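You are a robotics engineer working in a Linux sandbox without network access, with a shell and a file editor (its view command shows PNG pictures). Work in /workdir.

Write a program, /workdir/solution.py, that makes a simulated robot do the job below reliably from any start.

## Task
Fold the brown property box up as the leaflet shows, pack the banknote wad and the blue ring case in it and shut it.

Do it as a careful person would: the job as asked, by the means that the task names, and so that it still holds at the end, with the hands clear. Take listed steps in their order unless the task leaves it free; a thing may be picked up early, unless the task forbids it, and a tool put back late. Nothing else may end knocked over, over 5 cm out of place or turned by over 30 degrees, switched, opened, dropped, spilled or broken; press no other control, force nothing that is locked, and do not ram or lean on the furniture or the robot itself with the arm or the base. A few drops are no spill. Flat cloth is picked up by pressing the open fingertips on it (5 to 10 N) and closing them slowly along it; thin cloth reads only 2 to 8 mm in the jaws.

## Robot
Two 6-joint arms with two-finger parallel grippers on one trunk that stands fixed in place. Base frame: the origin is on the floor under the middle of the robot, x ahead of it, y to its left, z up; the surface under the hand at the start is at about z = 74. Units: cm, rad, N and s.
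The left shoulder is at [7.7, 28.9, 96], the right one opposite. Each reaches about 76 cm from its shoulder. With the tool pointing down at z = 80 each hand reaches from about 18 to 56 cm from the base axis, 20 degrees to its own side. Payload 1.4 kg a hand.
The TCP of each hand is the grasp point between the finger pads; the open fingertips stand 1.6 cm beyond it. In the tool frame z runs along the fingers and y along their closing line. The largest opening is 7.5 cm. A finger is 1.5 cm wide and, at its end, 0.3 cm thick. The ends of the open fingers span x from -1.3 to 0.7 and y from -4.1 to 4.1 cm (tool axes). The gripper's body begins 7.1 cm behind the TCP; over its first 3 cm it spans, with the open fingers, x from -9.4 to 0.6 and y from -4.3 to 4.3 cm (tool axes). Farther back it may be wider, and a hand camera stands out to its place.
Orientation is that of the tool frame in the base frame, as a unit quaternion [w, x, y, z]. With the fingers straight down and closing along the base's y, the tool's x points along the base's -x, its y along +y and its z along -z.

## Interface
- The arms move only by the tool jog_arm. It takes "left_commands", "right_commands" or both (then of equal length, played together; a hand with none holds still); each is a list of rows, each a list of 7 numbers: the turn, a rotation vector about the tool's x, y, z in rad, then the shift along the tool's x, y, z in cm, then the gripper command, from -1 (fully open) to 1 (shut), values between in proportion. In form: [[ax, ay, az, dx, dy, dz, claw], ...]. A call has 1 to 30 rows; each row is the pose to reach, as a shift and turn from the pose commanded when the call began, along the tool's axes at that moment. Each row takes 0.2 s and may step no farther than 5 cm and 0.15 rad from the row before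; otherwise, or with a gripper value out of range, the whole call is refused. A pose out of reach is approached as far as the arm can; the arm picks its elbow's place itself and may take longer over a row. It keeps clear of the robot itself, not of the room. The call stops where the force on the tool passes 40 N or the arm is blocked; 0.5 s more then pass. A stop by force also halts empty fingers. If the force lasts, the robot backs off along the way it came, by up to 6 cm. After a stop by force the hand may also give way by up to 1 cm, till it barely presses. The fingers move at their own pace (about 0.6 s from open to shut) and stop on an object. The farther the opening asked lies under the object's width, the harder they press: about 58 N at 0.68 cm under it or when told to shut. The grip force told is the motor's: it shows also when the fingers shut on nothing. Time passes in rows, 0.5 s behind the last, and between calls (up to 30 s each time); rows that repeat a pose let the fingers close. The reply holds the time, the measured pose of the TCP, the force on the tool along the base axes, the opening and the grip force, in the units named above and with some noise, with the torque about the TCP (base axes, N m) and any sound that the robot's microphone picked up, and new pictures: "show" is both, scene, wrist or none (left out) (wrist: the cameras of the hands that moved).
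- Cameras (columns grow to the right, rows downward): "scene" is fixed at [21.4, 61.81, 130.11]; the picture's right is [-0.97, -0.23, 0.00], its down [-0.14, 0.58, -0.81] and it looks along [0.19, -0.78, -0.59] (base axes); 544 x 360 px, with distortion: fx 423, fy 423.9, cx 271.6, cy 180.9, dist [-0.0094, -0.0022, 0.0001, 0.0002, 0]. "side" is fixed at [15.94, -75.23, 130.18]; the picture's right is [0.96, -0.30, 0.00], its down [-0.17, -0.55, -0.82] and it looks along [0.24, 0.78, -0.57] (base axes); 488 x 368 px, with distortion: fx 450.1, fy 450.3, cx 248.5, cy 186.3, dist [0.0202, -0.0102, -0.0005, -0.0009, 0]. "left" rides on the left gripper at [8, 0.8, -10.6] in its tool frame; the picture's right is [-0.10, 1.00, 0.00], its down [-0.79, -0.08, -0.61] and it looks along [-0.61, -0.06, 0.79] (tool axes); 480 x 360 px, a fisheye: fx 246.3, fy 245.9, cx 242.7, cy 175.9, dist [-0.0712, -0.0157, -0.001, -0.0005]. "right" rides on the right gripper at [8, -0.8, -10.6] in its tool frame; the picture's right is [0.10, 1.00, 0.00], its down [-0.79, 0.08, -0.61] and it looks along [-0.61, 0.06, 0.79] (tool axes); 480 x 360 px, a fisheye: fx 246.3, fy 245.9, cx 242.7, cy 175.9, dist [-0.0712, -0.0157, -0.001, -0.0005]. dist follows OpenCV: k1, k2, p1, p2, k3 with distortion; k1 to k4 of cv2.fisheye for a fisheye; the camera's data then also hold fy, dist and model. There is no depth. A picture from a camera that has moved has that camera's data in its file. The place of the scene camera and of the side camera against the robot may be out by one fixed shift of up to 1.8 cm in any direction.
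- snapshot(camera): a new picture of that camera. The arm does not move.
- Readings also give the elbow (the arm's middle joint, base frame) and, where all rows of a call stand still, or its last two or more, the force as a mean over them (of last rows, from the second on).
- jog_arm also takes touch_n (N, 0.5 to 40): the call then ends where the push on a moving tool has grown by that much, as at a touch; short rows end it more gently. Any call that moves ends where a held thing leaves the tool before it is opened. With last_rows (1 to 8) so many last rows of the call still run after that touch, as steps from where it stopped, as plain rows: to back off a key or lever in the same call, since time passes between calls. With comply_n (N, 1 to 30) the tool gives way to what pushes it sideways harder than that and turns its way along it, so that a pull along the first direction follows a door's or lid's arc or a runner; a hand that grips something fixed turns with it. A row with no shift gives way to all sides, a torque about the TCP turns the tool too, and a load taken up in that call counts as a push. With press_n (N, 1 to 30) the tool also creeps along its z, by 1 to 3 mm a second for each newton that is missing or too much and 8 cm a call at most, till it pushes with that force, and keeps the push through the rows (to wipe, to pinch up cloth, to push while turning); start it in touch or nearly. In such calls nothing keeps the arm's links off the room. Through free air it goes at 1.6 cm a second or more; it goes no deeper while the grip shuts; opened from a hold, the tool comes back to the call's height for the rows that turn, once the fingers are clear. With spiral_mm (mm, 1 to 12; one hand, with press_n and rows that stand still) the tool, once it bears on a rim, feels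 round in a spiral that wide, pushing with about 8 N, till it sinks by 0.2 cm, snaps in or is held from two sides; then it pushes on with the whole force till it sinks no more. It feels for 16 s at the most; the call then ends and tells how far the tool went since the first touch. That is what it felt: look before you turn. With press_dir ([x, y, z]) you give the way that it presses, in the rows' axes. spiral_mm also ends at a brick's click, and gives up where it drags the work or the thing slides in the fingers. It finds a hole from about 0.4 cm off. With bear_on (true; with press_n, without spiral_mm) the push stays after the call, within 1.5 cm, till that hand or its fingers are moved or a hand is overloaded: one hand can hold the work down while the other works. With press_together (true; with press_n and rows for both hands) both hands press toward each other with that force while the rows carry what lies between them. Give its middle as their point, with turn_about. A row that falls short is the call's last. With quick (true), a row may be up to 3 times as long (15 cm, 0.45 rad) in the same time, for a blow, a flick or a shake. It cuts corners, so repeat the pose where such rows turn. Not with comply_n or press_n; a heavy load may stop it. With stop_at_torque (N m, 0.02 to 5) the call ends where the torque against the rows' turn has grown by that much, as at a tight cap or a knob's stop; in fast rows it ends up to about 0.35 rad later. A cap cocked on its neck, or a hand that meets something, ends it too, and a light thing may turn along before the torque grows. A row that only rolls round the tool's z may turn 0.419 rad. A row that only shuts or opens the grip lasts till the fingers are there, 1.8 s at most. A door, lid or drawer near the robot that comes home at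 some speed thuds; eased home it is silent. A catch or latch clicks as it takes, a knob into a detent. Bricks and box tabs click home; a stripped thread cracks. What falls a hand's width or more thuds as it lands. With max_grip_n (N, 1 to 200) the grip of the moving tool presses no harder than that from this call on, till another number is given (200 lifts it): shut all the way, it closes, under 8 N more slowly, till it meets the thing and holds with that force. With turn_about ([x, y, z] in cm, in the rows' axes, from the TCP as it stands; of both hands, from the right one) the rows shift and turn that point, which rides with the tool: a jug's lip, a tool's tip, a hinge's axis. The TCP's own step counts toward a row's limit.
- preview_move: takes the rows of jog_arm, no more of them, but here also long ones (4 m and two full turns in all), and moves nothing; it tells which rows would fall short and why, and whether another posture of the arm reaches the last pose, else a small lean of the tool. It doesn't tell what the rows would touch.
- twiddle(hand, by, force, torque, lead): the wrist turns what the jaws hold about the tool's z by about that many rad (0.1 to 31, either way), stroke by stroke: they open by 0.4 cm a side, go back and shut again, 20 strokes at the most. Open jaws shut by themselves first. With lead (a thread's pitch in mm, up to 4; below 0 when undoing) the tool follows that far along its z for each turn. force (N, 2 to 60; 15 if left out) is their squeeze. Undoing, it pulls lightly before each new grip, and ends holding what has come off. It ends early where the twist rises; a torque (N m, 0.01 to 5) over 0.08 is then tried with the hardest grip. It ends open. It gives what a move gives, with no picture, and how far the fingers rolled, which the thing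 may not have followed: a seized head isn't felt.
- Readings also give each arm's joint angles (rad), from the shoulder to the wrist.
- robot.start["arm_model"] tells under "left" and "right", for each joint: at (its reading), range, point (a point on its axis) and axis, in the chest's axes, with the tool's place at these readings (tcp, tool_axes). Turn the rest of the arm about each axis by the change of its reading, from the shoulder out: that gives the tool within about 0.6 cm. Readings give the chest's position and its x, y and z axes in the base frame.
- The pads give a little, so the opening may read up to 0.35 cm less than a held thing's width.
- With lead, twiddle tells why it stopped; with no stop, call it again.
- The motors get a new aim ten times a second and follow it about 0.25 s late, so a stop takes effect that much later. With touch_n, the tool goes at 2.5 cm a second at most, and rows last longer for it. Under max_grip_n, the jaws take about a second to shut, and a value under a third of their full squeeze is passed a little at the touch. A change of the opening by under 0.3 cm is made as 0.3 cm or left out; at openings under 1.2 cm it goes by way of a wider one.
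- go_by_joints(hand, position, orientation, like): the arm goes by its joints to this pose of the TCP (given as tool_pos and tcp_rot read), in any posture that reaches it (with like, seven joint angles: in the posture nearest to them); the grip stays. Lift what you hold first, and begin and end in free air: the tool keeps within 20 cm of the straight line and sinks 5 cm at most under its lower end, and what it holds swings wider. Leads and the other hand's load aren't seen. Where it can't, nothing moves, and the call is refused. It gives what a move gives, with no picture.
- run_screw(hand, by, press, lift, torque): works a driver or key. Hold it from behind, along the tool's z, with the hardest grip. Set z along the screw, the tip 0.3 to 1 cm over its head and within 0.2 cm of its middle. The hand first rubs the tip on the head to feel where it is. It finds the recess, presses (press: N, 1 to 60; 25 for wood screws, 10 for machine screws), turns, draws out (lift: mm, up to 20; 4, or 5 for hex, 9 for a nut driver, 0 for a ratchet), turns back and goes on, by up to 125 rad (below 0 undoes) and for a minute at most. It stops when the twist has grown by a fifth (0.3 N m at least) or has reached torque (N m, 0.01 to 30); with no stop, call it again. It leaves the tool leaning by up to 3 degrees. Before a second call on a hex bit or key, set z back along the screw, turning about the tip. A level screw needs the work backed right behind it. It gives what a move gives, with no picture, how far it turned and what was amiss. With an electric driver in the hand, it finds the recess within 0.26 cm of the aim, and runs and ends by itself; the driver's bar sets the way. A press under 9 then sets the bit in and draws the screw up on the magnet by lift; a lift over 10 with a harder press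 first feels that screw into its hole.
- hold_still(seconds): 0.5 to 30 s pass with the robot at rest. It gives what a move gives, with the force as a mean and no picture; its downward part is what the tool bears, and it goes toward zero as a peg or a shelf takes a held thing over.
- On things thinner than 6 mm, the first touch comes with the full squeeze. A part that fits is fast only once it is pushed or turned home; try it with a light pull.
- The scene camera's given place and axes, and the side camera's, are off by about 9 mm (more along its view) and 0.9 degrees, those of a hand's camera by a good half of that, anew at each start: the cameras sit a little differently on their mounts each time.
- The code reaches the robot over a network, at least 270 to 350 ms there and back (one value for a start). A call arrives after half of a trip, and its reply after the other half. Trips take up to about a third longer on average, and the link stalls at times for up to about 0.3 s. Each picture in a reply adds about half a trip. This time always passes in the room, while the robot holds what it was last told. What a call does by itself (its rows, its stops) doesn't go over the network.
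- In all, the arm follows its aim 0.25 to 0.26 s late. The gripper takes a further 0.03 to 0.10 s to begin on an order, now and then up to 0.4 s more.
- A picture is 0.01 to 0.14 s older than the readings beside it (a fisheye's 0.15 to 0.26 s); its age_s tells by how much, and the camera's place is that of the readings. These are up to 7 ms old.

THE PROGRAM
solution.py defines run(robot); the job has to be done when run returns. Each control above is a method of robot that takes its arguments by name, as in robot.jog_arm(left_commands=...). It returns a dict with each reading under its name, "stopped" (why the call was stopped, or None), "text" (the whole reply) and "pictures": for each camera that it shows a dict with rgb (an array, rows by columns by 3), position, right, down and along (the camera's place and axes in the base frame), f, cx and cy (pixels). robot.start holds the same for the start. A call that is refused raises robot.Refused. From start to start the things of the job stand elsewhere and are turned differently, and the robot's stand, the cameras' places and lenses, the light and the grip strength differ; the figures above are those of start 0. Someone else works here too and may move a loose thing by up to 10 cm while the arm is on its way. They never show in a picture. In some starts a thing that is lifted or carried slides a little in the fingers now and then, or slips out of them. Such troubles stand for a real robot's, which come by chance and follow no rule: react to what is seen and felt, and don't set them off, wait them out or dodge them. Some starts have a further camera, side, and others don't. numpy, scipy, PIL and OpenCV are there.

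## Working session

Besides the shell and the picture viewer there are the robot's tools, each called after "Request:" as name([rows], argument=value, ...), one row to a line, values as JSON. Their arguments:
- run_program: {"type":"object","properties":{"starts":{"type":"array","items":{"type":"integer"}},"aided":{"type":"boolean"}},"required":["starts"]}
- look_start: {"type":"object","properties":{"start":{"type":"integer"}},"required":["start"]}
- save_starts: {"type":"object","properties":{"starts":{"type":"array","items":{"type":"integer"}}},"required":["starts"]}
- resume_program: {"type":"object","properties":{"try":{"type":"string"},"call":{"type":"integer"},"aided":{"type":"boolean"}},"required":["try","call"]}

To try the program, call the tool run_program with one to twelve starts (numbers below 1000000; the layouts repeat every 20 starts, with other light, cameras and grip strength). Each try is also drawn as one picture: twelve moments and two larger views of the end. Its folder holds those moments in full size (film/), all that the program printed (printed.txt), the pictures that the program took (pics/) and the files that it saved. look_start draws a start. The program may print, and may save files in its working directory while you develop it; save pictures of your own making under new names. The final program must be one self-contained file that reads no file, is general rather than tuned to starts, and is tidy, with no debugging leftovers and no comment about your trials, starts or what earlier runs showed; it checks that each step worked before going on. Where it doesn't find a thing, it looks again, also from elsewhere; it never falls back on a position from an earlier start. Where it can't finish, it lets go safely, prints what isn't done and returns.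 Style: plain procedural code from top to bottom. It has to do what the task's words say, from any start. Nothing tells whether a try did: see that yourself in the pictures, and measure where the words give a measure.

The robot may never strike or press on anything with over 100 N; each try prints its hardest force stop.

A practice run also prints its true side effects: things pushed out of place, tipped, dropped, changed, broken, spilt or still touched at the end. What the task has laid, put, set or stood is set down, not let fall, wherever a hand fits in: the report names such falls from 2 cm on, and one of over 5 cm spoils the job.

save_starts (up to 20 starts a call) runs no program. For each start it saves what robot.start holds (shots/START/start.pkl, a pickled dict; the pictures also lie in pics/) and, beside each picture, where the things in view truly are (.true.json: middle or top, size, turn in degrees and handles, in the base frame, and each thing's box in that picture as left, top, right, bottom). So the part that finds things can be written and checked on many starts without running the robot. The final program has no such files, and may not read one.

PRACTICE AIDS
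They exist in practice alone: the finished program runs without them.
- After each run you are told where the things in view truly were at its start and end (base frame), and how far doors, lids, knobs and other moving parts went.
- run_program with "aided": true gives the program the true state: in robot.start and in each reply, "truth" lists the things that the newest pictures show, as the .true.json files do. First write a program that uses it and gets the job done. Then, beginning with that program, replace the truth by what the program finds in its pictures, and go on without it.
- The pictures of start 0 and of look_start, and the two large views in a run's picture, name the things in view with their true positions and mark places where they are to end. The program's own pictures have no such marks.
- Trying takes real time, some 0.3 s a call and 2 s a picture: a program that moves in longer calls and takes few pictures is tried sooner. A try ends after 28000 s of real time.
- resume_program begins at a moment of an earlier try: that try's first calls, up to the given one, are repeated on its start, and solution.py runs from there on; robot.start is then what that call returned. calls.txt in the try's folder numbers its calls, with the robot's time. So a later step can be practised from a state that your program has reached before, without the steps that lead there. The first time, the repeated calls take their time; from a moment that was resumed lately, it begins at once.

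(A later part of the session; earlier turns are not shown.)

```bash
cd /workdir && cat src/c_track.py src/c_u_items.py
```

```text
# ---------------------------------------------------------------- fitting things to the edges in pictures

BINS = 8  # directions of edges that are told apart
VIEWS = [(0.45, -0.6, -0.65), (0.25, -0.4, -0.9), (0.3, -0.85, -0.45)]  # ways in which the left hand looks at the box
UNKNOWN = 40  # the doubt, in degrees, about a crease that may stand anywhere
RANGES = dict(floor=(0, 100), front=(0, 100), back=(0, 105), lid=(-15, 95), tuck=(-10, 120),
              outer=(0, 92), top=(-5, 95), inner=(-5, 120), ear=(-20, 125), wing=(-30, 175))


def make_shape(outlines, build):
    """A thing of flat faces. Its edge points are weights of its corners, which build(angles) gives."""
    flat = np.vstack(outlines)
    eye = np.eye(len(flat))
    faces = np.split(np.arange(len(flat)), np.cumsum([len(outline) for outline in outlines])[:-1])
    rows = [(eye[a] + (i + 0.5) / count * (eye[b] - eye[a]), eye[b] - eye[a], k)
            for k, face in enumerate(faces) for a, b in zip(face, np.roll(face, -1))
            for count in [int(np.linalg.norm(flat[b] - flat[a]) / 0.5)] for i in range(count)]
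    points, ways, owners = map(np.array, zip(*rows))
    return dict(build=build, faces=faces, points=points, ways=ways, owners=owners, seams=np.zeros(len(rows), bool))


def pruned(shape, keep):
    return dict(shape, **{key: shape[key][keep] for key in ('points', 'ways', 'owners', 'seams')})


def box_corners(angles):
    poses = panel_poses(dict(zip(PANELS, angles)))
    return np.vstack([apply(poses[name], panel[3]) for name, panel in PANELS.items()])


def box_shape():
    """Each crease is kept once, as a seam of the panel that turns about it."""
    panels = list(PANELS.values())
    shape = make_shape([panel[3] for panel in panels], box_corners)
    flat = box_corners(np.zeros(len(panels)))
    keep = np.ones(len(shape['owners']), bool)
    for i, (point, way) in enumerate(zip(shape['points'] @ flat, unit(shape['ways'] @ flat))):
        beside = (point + 0.1 * np.cross(EZ, way))[:2]
        for k, panel in enumerate(panels):
            if cv2.pointPolygonTest(panel[3][:, :2].astype(np.float32), tuple(beside), False) > 0:
                shape['seams'][i], keep[i] = True, k < shape['owners'][i]
    hulls = [face[cv2.convexHull(flat[face, :2].astype(np.float32), returnPoints=False)[:, 0]] for face in shape['faces']]
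    return pruned(dict(shape, faces=hulls), keep)


def block_shape(length, width, height):
    """A block on the table, less its corners, which may be rounded."""
    block = corners((-length / 2, length / 2), (-width / 2, width / 2), (0, height))
    outlines = [block[face] for face in ([1, 3, 7, 5], [0, 1, 3, 2], [4, 5, 7, 6], [0, 1, 5, 4], [2, 3, 7, 6])]
    shape = make_shape(outlines, lambda angles: np.vstack(outlines))
    return pruned(shape, cdist((shape['points'] @ np.vstack(outlines))[:, :2], block[:, :2]).min(1) > 0.5)


BOX = box_shape()


def trace_edges(view, mask=1):
    """Adds to a view, for each direction, the nearest edge to every pixel and a reward for lying close to it."""
    shades = np.log(view['rgb'] + 25)
    slopes = np.array([cv2.Sobel(shades, cv2.CV_32F, *order) for order in ((1, 0), (0, 1))]) * 1000 / 8
    dx, dy = np.take_along_axis(slopes, np.hypot(*slopes).argmax(-1)[None, ..., None], -1)[..., 0]
    free = unhidden(view) * mask
    edges = cv2.Canny(dx.astype(np.int16), dy.astype(np.int16), 22, 40, L2gradient=True) * free > 0
    direction = np.arctan2(dx, -dy)
    reach = 4.0 if view['name'] in HANDS else 2.0
    rewards, nearest = [], []
    for k in range(BINS):
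        distance, index = distance_transform_edt(~edges | (np.abs(np.sin(direction - k * np.pi / BINS)) > 0.33), return_indices=True)
        close = np.exp(-0.5 * (distance / reach) ** 2).astype(np.float32)
        rewards.append((close - 0.8 * cv2.blur(close, (41, 41)) - 0.15) * free)
        nearest.append(index[::-1].transpose(1, 2, 0))
    return dict(view, free=free, rewards=np.array(rewards), nearest=np.array(nearest), pose=camera_pose(view))


def cells(view, pixels):
    """Rows and columns of pixels, and whether they lie on the picture."""
    rounded = pixels.round().astype(int)
    kept = np.clip(rounded, 0, np.array(view['free'].shape[::-1]) - 1)
    return kept[..., 1], kept[..., 0], (kept == rounded).all(-1)


def placed(shape, state):
    """A thing's corners. Its state is x, y and turn on the table, then its angles."""
    return apply(on_table(*state[:3]), shape['build'](state[3:]))


def sight(view, T, shape, state):
    """The edge points that a camera at T sees: their numbers, pixels, normals and direction bins."""
    rays = placed(shape, state) - T[:3, 3]
    points = shape['points'] @ rays
    seen = ~shape['seams'] | (np.abs(state.take(3 + shape['owners'], mode='clip')) > 40)
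    for face in shape['faces']:
        sides = np.cross(rays[face], rays[np.roll(face, -1)])
        normal = unit(sides.sum(0))
        facing = np.sign(rays[face[0]] @ normal)
        seen &= (facing * points @ sides.T < 0).any(1) | (facing * (points - rays[face[0]]) @ normal < 0.12)
    pixels = project(view, T, points + T[:3, 3])
    rows, columns, inside = cells(view, pixels)
    seen = np.flatnonzero(seen & inside & (view['free'][rows, columns] > 0) & (unit(points) @ T[:3, 2] > 0.5))
    along = unit(project(view, T, points[seen] + T[:3, 3] + 0.001 * shape['ways'][seen] @ rays) - pixels[seen])
    bins = np.round(np.arctan2(along[:, 1], along[:, 0]) * BINS / np.pi).astype(int) % BINS
    return seen, pixels[seen], along[:, ::-1] * [1, -1], bins


def rewards(views, shape, state, shifts=np.zeros((1, 3))):
    """How well a thing lies on the edges of the views, for each shift of it."""
    total, points = np.zeros(len(shifts)), shape['points'] @ placed(shape, state)
    for view in views:
        seen, _, _, bins = sight(view, view['pose'], shape, state)
        rows, columns, inside = cells(view, project(view, view['pose'], points[seen] + shifts[:, None]))
        total += (view['rewards'][bins, rows, columns] * inside).sum(1)
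    return total


def changes(doubt, step):
    count = int(min(90, 2.5 * doubt) / step)
    return step * np.arange(-count, count + 1)


def best_place(views, shape, guess, doubt, state):
    """The state moved to that place round the guess which fits best."""
    shifts = corners(changes(doubt[0], 0.4), changes(doubt[1], 0.4), (0,))
    turns = changes(doubt[2], 2.5 if shape is BOX else 7.5)
    scores = np.array([rewards(views, shape, np.r_[guess[:3] + a * EZ, state[3:]], shifts) - (a / doubt[2]) ** 2 for a in turns])
    k, i = np.unravel_index((scores - ((shifts / doubt[0]) ** 2).sum(1)).argmax(), scores.shape)
    return np.r_[guess[:3] + turns[k] * EZ + shifts[i], state[3:]]


def best_folds(views, guess, doubt, state):
    """Turns each doubtful crease of the box to where it fits best. Gives the score and the state."""
    for i in 3 + np.flatnonzero(doubt[3:] > 4):
        angles = np.clip(guess[i] + changes(doubt[i], max(2.5, doubt[i] / 10)), *RANGES[list(PANELS)[i - 3].split()[-1]])
        trials = [np.r_[state[:i], a, state[i + 1:]] for a in np.unique(angles)]
        scores = [rewards(views, BOX, trial)[0] - (((trial - guess) / doubt) ** 2).sum() for trial in trials]
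        state = trials[np.argmax(scores)]
    return max(scores), state


def search(views, shape, guess, doubt):
    """A rough fit."""
    state = guess
    for _ in range(2):
        state = best_place(views, shape, guess, doubt, state)
        if not (doubt[3:] > 4).any():
            break
        starts = np.unique([np.where(doubt == UNKNOWN, angle, state) for angle in (state, 0, 35, 70, 90)], axis=0)
        state = max((best_folds(views, guess, doubt, start) for start in starts), key=lambda fit: fit[0])[1]
    return state


def fit_shape(views, shape, guess, doubt):
    """The state that fits the views best, how sure each part of it is, and the share of edges found."""
    count = len(guess)
    x = np.r_[search(views, shape, guess, doubt), np.zeros(6 * len(views))]
    prior = np.r_[guess, np.zeros(6 * len(views))]
    trust = np.diag(np.r_[doubt, ([0.2] * 3 + [0.08] * 3) * len(views)] ** -2.0)

    def cameras(x):
        return [view['pose'] @ nudge(slip) for view, slip in zip(views, x[count:].reshape(-1, 6))]
    for scale in (4, 3, 2, 1.5, 1.5):
        pairs = []
        for view, T in zip(views, cameras(x)):
            seen, pixels, normals, bins = sight(view, T, shape, x[:count])
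            rows, columns, _ = cells(view, pixels)
            pairs.append((shape['points'][seen], view['nearest'][bins, rows, columns], normals))

        def offsets(x):
            block = placed(shape, x[:count])
            return np.vstack([project(view, T, points @ block) - edges for view, T, (points, edges, _) in zip(views, cameras(x), pairs)])
        normals, off = np.vstack([pair[2] for pair in pairs]), offsets(x)
        J = np.array([((offsets(x + 0.01 * e) - off) * normals).sum(1) / 0.01 for e in np.eye(len(x))])
        distance = np.linalg.norm(off, axis=1)
        weighted = J * 0.15 / (1 + (distance / (1.5 * scale)) ** 2) ** 2
        spread = np.linalg.inv(weighted @ J.T + trust)
        x = x - spread @ (weighted @ (off * normals).sum(1) + trust @ (x - prior))
    return x[:count], np.sqrt(np.diag(spread))[:count], (distance < 2.5).sum() / (len(distance) + 10)


def see_box(free, folds=None, moved=0.6):
    """Measures the box's place and folds, looking with the free hands from place after place until it is sure.
    folds gives the expected angle of each crease that was worked on, and how far that may be off."""
    guess, doubt = box_state(), np.r_[moved, moved, 4 * moved, [3.5 if abs(S['fold'][name]) > 10 else 1.2 for name in PANELS]]
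    doubt[3] = 0.3
    changed = [3 + list(PANELS).index(name) for name in folds or {}]
    for i, expected in zip(changed, (folds or {}).values()):
        guess[i], doubt[i] = expected
    S['fold'], views = dict(zip(PANELS, guess[3:])), []
    for k in range(len(VIEWS)):
        for h in free:
            travel(h, viewpoint(h, k), rest=2)
        views += [trace_edges(view) for view in look(*(free if k else S['slip']))]
        if UNKNOWN in doubt and not k:
            continue
        state, spread, share = fit_shape(views, BOX, guess, doubt)
        state, share = judge(views, guess, doubt, state, spread, share)  # dev
        if share < 0.72 - 0.06 * k:
            doubt[:3] = np.maximum(doubt[:3], [4.5, 4.5, 12])
        elif UNKNOWN in doubt or (spread[changed] < 5 + 2 * k).all():
            S['box'], S['fold'] = on_table(*state[:3]), dict(zip(PANELS, state[3:]))
            return
    raise Failed('the box was lost from view')


def box_state():
    return np.r_[place_of(S['box']), [S['fold'][name] for name in PANELS]]


def viewpoint(h, k):
    """The k-th place from which a hand's camera has the box in view."""
    way = unit(np.multiply(VIEWS[k], [1, SIDE[h], 1]))
    p = S['box'][:3, 3] + [2, 0, 4] - 16 * way
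    return at([max(p[0], 29), p[1], p[2]], aim(way, [-1, -0.4 * SIDE[h], 0]), OPEN, base=np.eye(4))


def see_box(free, folds=None, moved=0.6):
    """Measures the box's place and folds, looking with the free hands from place after place until it is sure.
    folds gives the expected angle of each crease that was worked on, and how far that may be off."""
    guess, doubt = box_state(), np.r_[moved, moved, 4 * moved, [3.5 if abs(S['fold'][name]) > 10 else 1.2 for name in PANELS]]
    doubt[3] = 0.3
    changed = [3 + list(PANELS).index(name) for name in folds or {}]
    for i, expected in zip(changed, (folds or {}).values()):
        guess[i], doubt[i] = expected
    S['fold'], views = dict(zip(PANELS, guess[3:])), []
    for k in range(len(VIEWS)):
        for h in free:
            travel(h, viewpoint(h, k), rest=2)
        views += [trace_edges(view) for view in look(*(free if k else S['slip']))]
        state, spread, share = fit_shape(views, BOX, guess, doubt)
        state, share = judge(views, guess, doubt, state, spread, share)  # dev
        if share > 0.72 - 0.06 * k and (spread[changed] < 5 + 2 * k).all():
            S['box'], S['fold'] = on_table(*state[:3]), dict(zip(PANELS, state[3:]))
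            return
        doubt[:3] = np.maximum(doubt[:3], [4.5, 4.5, 12])
    raise Failed('the box was lost from view')


# ---------------------------------------------------------------- the things to pack, and the leaflet

WAD, CASE = 'banknote wad', 'ring case'
ITEMS = {WAD: (5.2, 6.6, 1.8), CASE: (4.6, 4.6, 2.4)}
SHAPES = {name: block_shape(*size) for name, size in ITEMS.items()}


def beside_box(view):
    """1 where the picture shows neither the robot nor the box."""
    mask = unhidden(view)
    pixels = project(view, camera_pose(view), placed(BOX, box_state()))
    for face in BOX['faces']:
        cv2.fillConvexPoly(mask, pixels[face].round().astype(np.int32), 0)
    return mask


def map_points(mask):
    (x0, y0), _, pitch = AREA
    return np.argwhere(mask)[:, ::-1] * pitch + [x0, y0]


def coloured(view, name):
    """Where a picture has an item's colour: blue, or much paler than the wood."""
    red, green, blue = np.moveaxis(view['rgb'], -1, 0)
    bluish = blue > 1.15 * red + 5
    return bluish if name == CASE else (view['hue'] > view['wood'] + 0.13) & (green > 25) & ~bluish


def find_leaflet(views):
    """Notes the part of the table that the leaflet stands on or hides: a large white area behind the box."""
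    votes = np.zeros((2,) + AREA[1][::-1], np.float32)
    for view in views:
        red, green, blue = np.moveaxis(view['rgb'], -1, 0)
        free = beside_box(view)
        white = coloured(view, WAD) & (blue > 0.75 * red) & (green > 0.8 * np.average(green, weights=view['warm'] + 1e-6))
        sheet = (plan_view(view, white * free, *AREA, TABLE + 0.5) > 0.5).astype(np.uint8)
        outlines, sheet = cv2.findContours(sheet, cv2.RETR_EXTERNAL, cv2.CHAIN_APPROX_SIMPLE)[0], 0 * sheet
        for outline in outlines:
            if cv2.contourArea(outline) * AREA[2] ** 2 > 80:
                cv2.fillConvexPoly(sheet, cv2.convexHull(outline), 1)
        votes += [sheet, plan_view(view, view['warm'] * free, *AREA, TABLE + 0.5) * (1 - sheet)]
    points = map_points(cv2.morphologyEx((votes[0] > votes[1]).astype(np.uint8), cv2.MORPH_OPEN, np.ones((9, 9))))
    S['leaflet'] = np.vstack([points[points[:, 0] > S['box'][0, 3] + 10], [200, 0]])


def off_leaflet(P):
    return cdist(np.atleast_2d(P)[:, :2], S['leaflet']).min()


def patches(views, name):
    """Places where a patch of an item's colour and size lies on the wood, each with how clearly (up to 1)."""
    votes = np.zeros((3,) + AREA[1][::-1], np.float32)
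    for view in views:
        tinted, free = coloured(view, name), beside_box(view)
        votes += [plan_view(view, image * free, *AREA, TABLE + ITEMS[name][2]) for image in (tinted, view['warm'] * ~tinted, 1)]
    radius = AREA[2] * np.hypot(*np.mgrid[-15:16, -15:16])
    disc, ring = ([cv2.filter2D(vote, -1, kernel / kernel.sum()) for vote in votes] for kernel in (radius < 2.3, abs(radius - 6) < 1))
    score = disc[0] / (disc[2] + 0.3) * (ring[1] / (ring[2] + 0.1)) ** 2
    peaks = (score == cv2.dilate(score, np.ones((17, 17)))) & (score > 0.15)
    found = sorted(zip(map_points(peaks), score[peaks]), key=lambda patch: -patch[1])
    return [(p, clear) for p, clear in found if 18 < p[0] < 72 and off_leaflet(p) > 1.5][:3]


def fit_item(views, name, near):
    """How well an item's edges and colour are seen near a point or a place (about 1 at best), and its place."""
    place, _, share = fit_shape(views, SHAPES[name], np.r_[near, 0][:3], np.array([0.8, 0.8, 90 if len(near) < 3 else 10]))
    top = apply(on_table(*place), corners(*[np.linspace(-1.8, 1.8, 5)] * 2, ITEMS[name][2:]))
    tint = max(sample(coloured(view, name) * view['free'], project(view, view['pose'], top), 0).mean() for view in views)
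    note('item', name, near, place, share, tint, item_error(name, place))
    return share + 0.2 * tint, place


def find_item(name, views=()):
    """Seeks an item on the table: in the views given, then from one place after another."""
    views = [trace_edges(view) for view in views]
    for k in range(len(SURVEY) + 1):
        if k:
            views = views[-2:] + [trace_edges(view) for view in sorted(survey(k - 1), key=lambda view: view['name'] in HANDS)]
        for near, clear in patches(views, name):
            score, place = fit_item(views, name, near)
            if score + 0.4 * clear > 1.1 - 0.02 * k:
                S['items'][name] = place
                return
    raise Failed(f'the {name} was not found')


def mouth(view):
    """1 where the picture shows the inside of the open box."""
    pixels = project(view, camera_pose(view), apply(S['box'], corners((-DEEP, DEEP), (-WING, WING), (HIGH,))))
    return cv2.fillConvexPoly(np.zeros(view['hue'].shape, np.uint8), cv2.convexHull(pixels.round().astype(np.int32)), 1)


def find_dropped(name):
    """Seeks an item that slipped from the fingers: in the box, where it may stay, and then on the table."""
    if all(map(rolled, HANDS)):
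        for h in HANDS:
            travel(h, viewpoint(h, 1), rest=2)
        views = [trace_edges(view, mouth(view)) for view in look(*S['slip'])]
        score, place = max((fit_item(views, name, apply(S['box'], v * EY)[:2]) for v in (-3.5, 0, 3.5)), key=lambda fit: fit[0])
        if score > 0.85:
            S['packed'][name] = place_of(inv(S['box']) @ on_table(*place))
            return
    find_item(name)


def surroundings():
    """Points on the items that lie on the table, and on the leaflet, which leans back."""
    foot = S['leaflet'][np.unique(S['leaflet'][:, 1], return_index=True)[1][::4]]
    return np.vstack([np.c_[foot + [0.4 * z, 0], np.full(len(foot), TABLE + z)] for z in range(0, 30, 4)]
                     + [placed(SHAPES[name], place) for name, place in S['items'].items()])
```

```bash
cd /workdir && sed -n 1,400p src/d_steps.py
```

```text
# ---------------------------------------------------------------- hand poses and holds

def grip(h, camera, lean, pitch=0.0, yaw=0.0):
    """Fingers down with the camera 'in' (over the box), 'out' or 'near' (toward the robot); then the hand
    leans out to its own side, is pitched toward the robot and yawed toward it, all in degrees."""
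    s = SIDE[h]
    R = aim(-EZ, {'in': -s * EY, 'out': s * EY, 'near': -EX}[camera])
    leaning, pitching = turn(EX, -s * lean), turn(EY, -pitch)
    return turn(EZ, s * yaw) @ (leaning @ pitching if camera == 'near' else pitching @ leaning) @ R


def spot(h, u, v, z):
    """A point of the box frame, with v counted toward the hand's own side."""
    return np.array([u, SIDE[h] * v, z], float)


def wanted(h):
    """The hand's last waypoint in the box frame: point, orientation, opening."""
    p, R, gap, _ = S['want'][h]
    return apply(inv(S['box']), p), S['box'][:3, :3].T @ R, gap


def anchor(h):
    """Goes on from where the fingertips have really got to."""
    S['want'][h] = (apply(S['box'], tip(h)),) + S['want'][h][1:]
    return tip(h)


def lowest(R):
    """How far the shut fingertips reach under the point between them."""
    return max(-0.6 * R[2, 0], 0.5 * R[2, 0]) + 0.27 * abs(R[2, 1])


def landing(p, R, gap, force):
    """Waypoints that set the fingertips down on the point p, and only then press."""
    p = p + (lowest(R) - 0.2) * EZ
    return [at(p + EZ, R, gap), at(p + 0.4 * EZ, R, gap), at(p, R, gap), at(p, R, gap), at(p, R, gap, -force * EZ)]


def braced(h, points):
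    """Ways for both hands, by which the holding hand pushes back as hard as this one pushes."""
    p, R, gap, push = S['want'][OTHER[h]]
    return {h: points, OTHER[h]: [(p, R, gap, push * EZ - 0.7 * point[3] * [1, 1, 0]) for point in points]}


def follow(h, points, limit=3.0):
    """Pushes along the waypoints, aiming beyond each by what the fingertips fell short before."""
    lead, before = np.zeros(3), wanted(h)[0]
    for p, *rest in points:
        for _ in range(5):
            go({h: [at(p + lead, *rest)]})
            short = p - tip(h)
            rep(f'f {p.round(1)} err {(tip(h) - p).round(1)} g{gap_of(h)} F{felt(h).round()}')
            lead = lead + 0.7 * short
            lead *= min(1, limit / np.linalg.norm(lead))
            if np.linalg.norm(felt(h)) > 14:
                raise Failed('the card jammed')
            if short @ unit(p - before) < 0.45:
                break
        before = p


def rise(*hands, height=7):
    ways = {}
    for h in hands:
        p, R, gap = wanted(h)
        ways[h] = [at(p, R, gap), at(p + 0.5 * EZ, R, gap), at(p + height * EZ, R, gap)]
    go(ways, step=2, rest=0)


def let_go(h, gap=3, out=7):
    """Opens the jaws to the gap and draws them back, but not toward the other hand."""
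    p, R, shut = wanted(h)
    gap, (u, v, z) = max(gap, shut), -out * R[:, 2]
    S['hold'][h] = None
    go({h: [at(p, R, shut), at(p, R, gap), at(p, R, gap), at(p + spot(h, u, max(SIDE[h] * v, 0), z), R, gap)]},
       step=1.5, max_grip_n=200)


def release(h):
    """Ends the hold that a hand has, if any. The front wall springs back unless something else keeps it up."""
    if S['hold'][h] == 'front' != S['hold'][OTHER[h]] and not any(map(rolled, HANDS)):
        S['fold']['front'] *= 0.45
    if S['hold'][h] == 'pin':
        S['hold'][h] = None
        rise(h, height=3)
    elif S['hold'][h] in ITEMS:
        put_aside(h)
    elif S['hold'][h]:
        let_go(h, 1.6 if S['hold'][h] == 'wing' else 3)


def pin(h, u, v, R, gap, force):
    """Holds the card down on the table with the fingertips."""
    release(h)
    p = spot(h, u, v, CARD)
    travel(h, at(p + 3 * EZ, R, gap))
    go({h: landing(p, R, gap, force)}, step=2)
    S['hold'][h] = 'pin'


def pinch(h, way, hold=None):
    """Goes along a way at whose end the jaws shut on the card, and keeps note of the hold."""
    go({h: way}, rest=3, max_grip_n=200); rep('pinched', h)
    if gap_of(h) < CARD / 3:
        raise Failed('the jaws missed the card')
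    S['hold'][h] = hold


def expect(name, low, high):
    if not low <= S['fold'][name] <= high:
        raise Failed(f'the {name} crease stands at {S["fold"][name]:.0f} degrees')


# ---------------------------------------------------------------- picking up and setting down

GRASP, CARRY, HOVER, OVER_WALL = 0.6, 1.8, 5.0, 7.4  # heights of the fingertips


def best_grasp(name, pitches, widest):
    """The hand, place, orientation and width by which an item is taken most easily."""
    x, y, yaw = S['items'][name]
    h = 'left' if y > 0 else 'right'
    options = []
    for k, pitch in product(range(4), pitches):
        base, R, width = on_table(x, y, yaw + 90 * (k + 1)), grip(h, 'near', 0, pitch), ITEMS[name][k % 2]
        (q, low), (_, high) = (posture(h, at(z * EZ, R, base=base)) for z in (GRASP, HOVER))
        if width <= widest and min(low, high) > 0.1 and clearances(h, q, OPEN, *in_the_way(OTHER[h]))[1] > 1:
            options.append((min(low, high) + 0.3 * base[0, 0] - width, (h, base, R, width)))
    if not options:
        raise Failed(f'the {name} is out of reach')
    return max(options, key=lambda option: option[0])[1]


def look_at_item(name):
    """Looks at an item from close by, and seeks it anew if it is not where it was. Tells whether it was there."""
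    x, y, _ = S['items'][name]
    h = 'left' if y > 0 else 'right'
    dx, dy, _ = [x, y, 0] - S['arm'][h]['point'][0]
    back, pitch = (np.interp(np.hypot(dx, dy), [51, 65], ends) for ends in ((5, 12), (25, 55)))
    travel(h, at([-back, 0, 12], grip(h, 'near', 0, pitch), OPEN, base=on_table(x, y, np.degrees(np.arctan2(dy, dx)))), rest=2)
    score, place = fit_item([trace_edges(look(h)[0])], name, S['items'][name])
    if score > 0.77:
        S['items'][name] = place
        return True
    find_item(name)
    return np.hypot(*S['items'][name][:2] - [x, y]) < 1


def pick(name, pitches=(33,), widest=6):
    """Takes an item by its sides and lifts it a little. Gives the hand."""
    for _ in range(6):
        if not look_at_item(name):
            continue
        h, base, S['grasp'], width = best_grasp(name, pitches, widest)
        over, on = (at(z * EZ, S['grasp'], OPEN, base=base) for z in (HOVER, GRASP))
        travel(h, over)
        go({h: [on]})
        go({h: [at(GRASP * EZ, S['grasp'], base=base)]}, rest=5, max_grip_n=20); rep('grip', h)
        if abs(gap_of(h) - width) < 0.4 and tip(h)[2] < GRASP + 0.5:
            S['hold'][h] = name
            del S['items'][name]
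            carry(h, [at(CARRY * EZ, S['grasp'], base=base)], 1)
            return h
        go({h: [on, over]}, step=2, max_grip_n=200)
        find_item(name)
    raise Failed(f'the {name} could not be picked up')


def set_down(h, base, height):
    """Lowers what the hand holds, lets go of it and rises."""
    carry(h, [at(GRASP * EZ, S['grasp'], base=base)], 1); rep('down', h)
    if tip(h)[2] > GRASP + 1.2:
        raise Failed('it came down on something')
    gap = min(gap_of(h) + 0.8, OPEN)
    S['hold'][h] = None
    go({h: [at(GRASP * EZ, S['grasp'], gap, base=base)]}, rest=3)
    go({h: [at(height * EZ, S['grasp'], gap, base=base)]}, step=2, max_grip_n=200)


def put_aside(h):
    """Sets the item that a hand holds where the hands do not pass while they fold the box."""
    name, narrow = S['hold'][h], gap_of(h) < 6
    goal = on_table(45, SIDE[h] * 39.5, 0 if narrow else -SIDE[h] * 45)
    p, R, _ = wanted(h)
    if all(map(rolled, HANDS)) and abs(p[1]) < 14:
        carry(h, [at(q, R) for q in ((p[0], p[1], OVER_WALL), spot(h, -1, 18, OVER_WALL), spot(h, -1, 18, CARRY))])
    carry(h, [at(CARRY * EZ, S['grasp'], base=goal)])
    set_down(h, goal, HOVER)
    S['items'][name] = place_of(goal) + [0, 0, 90 * narrow]


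def parked(name):
    return abs(S['items'][name][1]) > 37.5


def park(name):
    h = pick(name, (0, 15, 33, 45), 7)
    put_aside(h)
    look_at_item(name)
    travel(h, home(h))
    if not parked(name):
        raise Failed(f'the {name} is not where it was set down')


def pack(name):
    clear_hands()
    h = pick(name)
    v = free_berth(h)
    carry(h, [at(spot(h, -1, 18, CARRY), S['grasp'])])
    see_box([OTHER[h]])
    travel(OTHER[h], home(OTHER[h]))
    carry(h, [at(p, S['grasp']) for p in (spot(h, -1, 18, OVER_WALL), (-1, v, OVER_WALL), (0, v, OVER_WALL - 0.4))])
    inject('over', h)  # dev
    set_down(h, S['box'] @ frame(p=(0.1, v, 0)), 9)
    note('packed', true_item(name))
    S['packed'][name] = np.array([0.1, v, 90])
    travel(h, home(h))


# ---------------------------------------------------------------- laying the blank out

# Fingertip point, way of the fingers and side of the camera, for the left hand.
STUDY = np.array([[(2, 8, 15), (0.1, -0.1, -1), (-0.3, 1, 0)],
                  [(6, 0, 11), (0.45, -0.1, -1), (-1, 0, 0)],
                  [(3, 2, 7), (0.1, -0.8, -1), (-1, 0, 0)],
                  [(6, 10, 7), (0.3, -1, -0.9), (-0.3, -1, 0)],
                  [(-6, 3, 7), (-0.25, -0.3, -1), (0, 1, 0)],
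                  [(8, 4, 7), (0.5, -0.4, -1), (0.3, 1, 0)],
                  [(0, 15, 7), (0.0, 0.2, -1), (-1, 0, 0)]])


def clear_place(x, swept):
    """The place nearest to (x, 0) at which these points of the box frame keep off the leaflet."""
    shifts = [(back, y) for back, y in product(np.arange(0, 9.5, 0.5), (0, 3, 6, 8)) if back < 3 or y >= 6]
    for back, y in sorted(shifts, key=lambda shift: shift[0] + 0.3 * shift[1]):
        place = on_table(x - back, y, 0)
        if off_leaflet(apply(place, swept)) > 1.5:
            break
    return place


def plan_places():
    """Chooses where the box is worked on: within reach and well on the table, which begins some way before the blank."""
    x = S['places'][0][0]
    near = np.clip(x - 9, 36, 40)
    S['flat'] = clear_place(near, [(24.5, v, 0) for v in range(-7, 27, 3)] + [(18, -12, 0)])
    S['upright'] = clear_place(near, [(17, v, 0) for v in range(-24, 25, 3)])
    S['work'] = on_table(np.clip(x - 6.5, 38, 43), 0, 0)
    note('places', place_of(S['flat']), place_of(S['upright']), place_of(S['work']))


def drag_hold(h):
    """Where a hand presses on the blank to slide it: farther out, the closer the blank lies to the robot's plate."""
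    x = apply(S['box'], spot(h, 1, 11, 0))[0]
    u, v, yaw = (np.interp(x, [19, 24, 30], values) for values in ((8, 3.5, 1), (7.5, 10, 11), (25, 30, 40)))
    return spot(h, u, v, CARD), S['box'][:3, :3].T @ grip(h, 'out', 25, yaw=yaw)


def slide(goal, force):
    """Slides the box to its goal under the fingertips of both hands, which press on it."""
    start, end = place_of(S['box']), place_of(goal)
    held = {h: anchor(h) for h in HANDS}
    pulls = {h: force * (0.5 * unit(apply(goal, p) - apply(S['box'], p)) - EZ) for h, p in held.items()}
    places = [on_table(*(start + s * (end - start))) for s in (0, 0.25, 0.5, 0.75, 1)]
    go({h: [(apply(B, held[h]), S['want'][h][1], 0.0, pulls[h]) for B in places] for h in HANDS})
    S['box'] = goal
    for _ in range(4):
        lags = {h: goal[:3, :3] @ (held[h] - tip(h)) * [1, 1, 0] for h in HANDS}
        rep(f'lags {lags}')
        if max(np.linalg.norm(lag) for lag in lags.values()) < 0.25:
            break
        go({h: [(S['want'][h][0] + lags[h],) + S['want'][h][1:]] for h in HANDS})
    go({h: [at(tip(h), wanted(h)[1], 0, -force * EZ)] for h in HANDS}, rest=0)


def lies_at(goal, slack=1.0):
    off = place_of(inv(goal) @ S['box'])
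    return np.hypot(*off[:2]) < 1.2 * slack and abs(off[2]) < 3 * slack


def drag_blank(goal):
    """Brings the blank to where both hands can work on it."""
    for _ in range(4):
        if lies_at(goal):
            return
        points = {h: drag_hold(h) for h in HANDS}
        swing({h: [at(p + 7 * EZ, R)] for h, (p, R) in points.items()}, rest=0)
        go({h: landing(p, R, 0, 5) for h, (p, R) in points.items()}, step=2)
        slide(goal, 5)
        S['places'].append(place_of(goal))
        rise(*HANDS)
        swing({h: [at(spot(h, 2, 12, 14), grip(h, 'out', 10, yaw=20), OPEN)] for h in HANDS}, rest=2)
        if not any([add_view(view, 15) for view in look(*HANDS)]) and not any([add_view(view, 15) for view in survey(1)]):
            raise Failed('the flat box was lost from view')
        calibrate()
    raise Failed('the flat box could not be slid into reach')


def lay_out():
    views = find_blank()
    find_leaflet(views)
    for name in ITEMS:
        find_item(name, views)
    study_blank(STUDY[:3])
    find_leaflet(views)
    plan_places()


def settle_blank():
    drag_blank(S['flat'])
    study_blank(STUDY)
    S['studied'] = True


# ---------------------------------------------------------------- the back wall

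def catch_edge(h, R, gap, edge, inward):
    """Sets the fingertips on the table and brings them up against an edge of the card."""
    outside = edge - 1.1 * inward
    travel(h, at(outside + 2.5 * EZ, R, gap))
    go({h: landing(outside, R, gap, 3)})
    p = anchor(h)
    go({h: [at(p, R, gap, -EZ), at(p + 0.8 * inward, R, gap, 2 * inward - EZ)]}, step=0.3)
    for push in (3, 6):
        if np.linalg.norm(anchor(h) - edge) > 2:
            break
        go(braced(h, [at(tip(h), R, gap, push * inward - 2 * EZ)]))
    return anchor(h)


def pry_wing(h):
    """Bends a wing of the lid up off the table: with the pad of one finger, or else with the shut fingertips."""
    o = OTHER[h]
    if not lies_at(S['flat'], 2):
        drag_blank(S['flat'])
    travel(h, home(h))
    pin(o, 14.5, 4, grip(o, 'out', 40, 10), 6, 18)
    see_box([h])
    if not lies_at(S['flat'], 2):
        raise Failed('the flat box has moved')
    for force, (gap, leans) in product((10, 12, 8), ((7, (3, 3, 3)), (0, (-3, 8, 12)))):
        lift_edge(h, gap, leans, force)
        see_box([h], {h + ' wing': (25, 30)})
        if S['fold'][h + ' wing'] > 10:
            break
    expect(h + ' wing', 10, 120)


def lid_point(h, a, r, v):
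    return spot(h, DEEP, v, 0) + turn(-EY, a) @ [r, 0, 0]


def lift_lid(h):
    """Takes the raised wing in the jaws and lifts the lid by it, so that the back crease breaks."""
    def point(lid, gap, reach=2.8, wing=27):
        T = panel_poses({**S['fold'], 'back': lid, 'lid': 0, h + ' wing': wing})[h + ' wing']
        return at(apply(T, spot(h, 15.6, WING + reach, CARD / 2)),
                  turn(-EY, lid) @ grip(h, 'near', 89 - wing, np.interp(wing, [27, 60], [5, 25])), gap)
    o = OTHER[h]
    if S['fold'][h + ' wing'] < 10:
        pry_wing(h)
    pin(o, -1, 4, grip(o, 'out', 40, 5), 4, 16)
    bent, R = min(S['fold'][h + ' wing'], 80), grip(h, 'near', 62, 5)
    if bent < 35:
        travel(h, at(spot(h, 15.6, 14, 2.5), R, 3))
        go({h: [at(spot(h, 15.6, v, 1.6), R, 3) for v in (12.5, 9.9)]})
    else:
        travel(h, point(0, 4, 7, bent))
        go({h: [point(0, 4, wing=bent), point(0, 0.5, wing=bent), point(0, 0.5, wing=bent / 2 + 13)]})
    pinch(h, [point(0, 0)])
    go({h: [point(a, 0) for a in (15, 30, 45, 62)]}); rep('up', h)
    go({h: [point(45, 0), point(28, 0), point(28, 3), point(28, 3), point(28, 3, 7)]})
    see_box([h], {'back': (24, 12), h + ' wing': (25, 12)})
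    expect('back', 14, 60)


def raise_back(h):
    """Pushes the back wall over almost flat, from where it springs back upright."""
    def point(a, r):
        R = grip(h, 'near', np.interp(a, [15, 40, 90, 145], [70, 78, 75, 62]), np.interp(a, [35, 90], [20, 0]))
        return at(lid_point(h, a, r, 6.5), R)
    o = OTHER[h]
    pin(o, 0, 16.5, grip(o, 'out', 41), 7, 18)
    travel(h, at(spot(h, 17, 14, 1.8), grip(h, 'near', 70, 20)))
    go({h: [point(a, r) for a, r in ((9, 12), (25, 11), (45, 9.5), (65, 8), (90, 7), (120, 5.5), (145, 4.5), (170, 4.2))]}, step=0.8)
    p, R, _ = wanted(h)
    go({h: [at(p, R, 0, -3 * EZ)]}); rep('press', h)
    go({h: [at(lid_point(h, a, r, 6.5), R) for a, r in ((160, 4.2), (120, 4.2), (90, 4.2), (60, 4.2), (30, 5.5))]}, step=0.6)
    go({h: [at(spot(h, 10, 16, 4), R)]}, step=2)
    see_box([h], {'back': (80, 20), h + ' wing': (26, 10)})
    expect('back', 65, 100)


def flatten_wing(h):
    """Bends the pried wing back into the plane of the lid, out of the way of the side wall."""
    def point(back, a, r, gap):
        wing = panel_poses({**S['fold'], 'back': back, h + ' wing': a})[h + ' wing']
        return at(apply(wing, spot(h, 15, WING + r, 0)), turn(SIDE[h] * EZ, a) @ grip(h, 'out', 30), gap)
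    if not S['hold'][OTHER[h]]:
```

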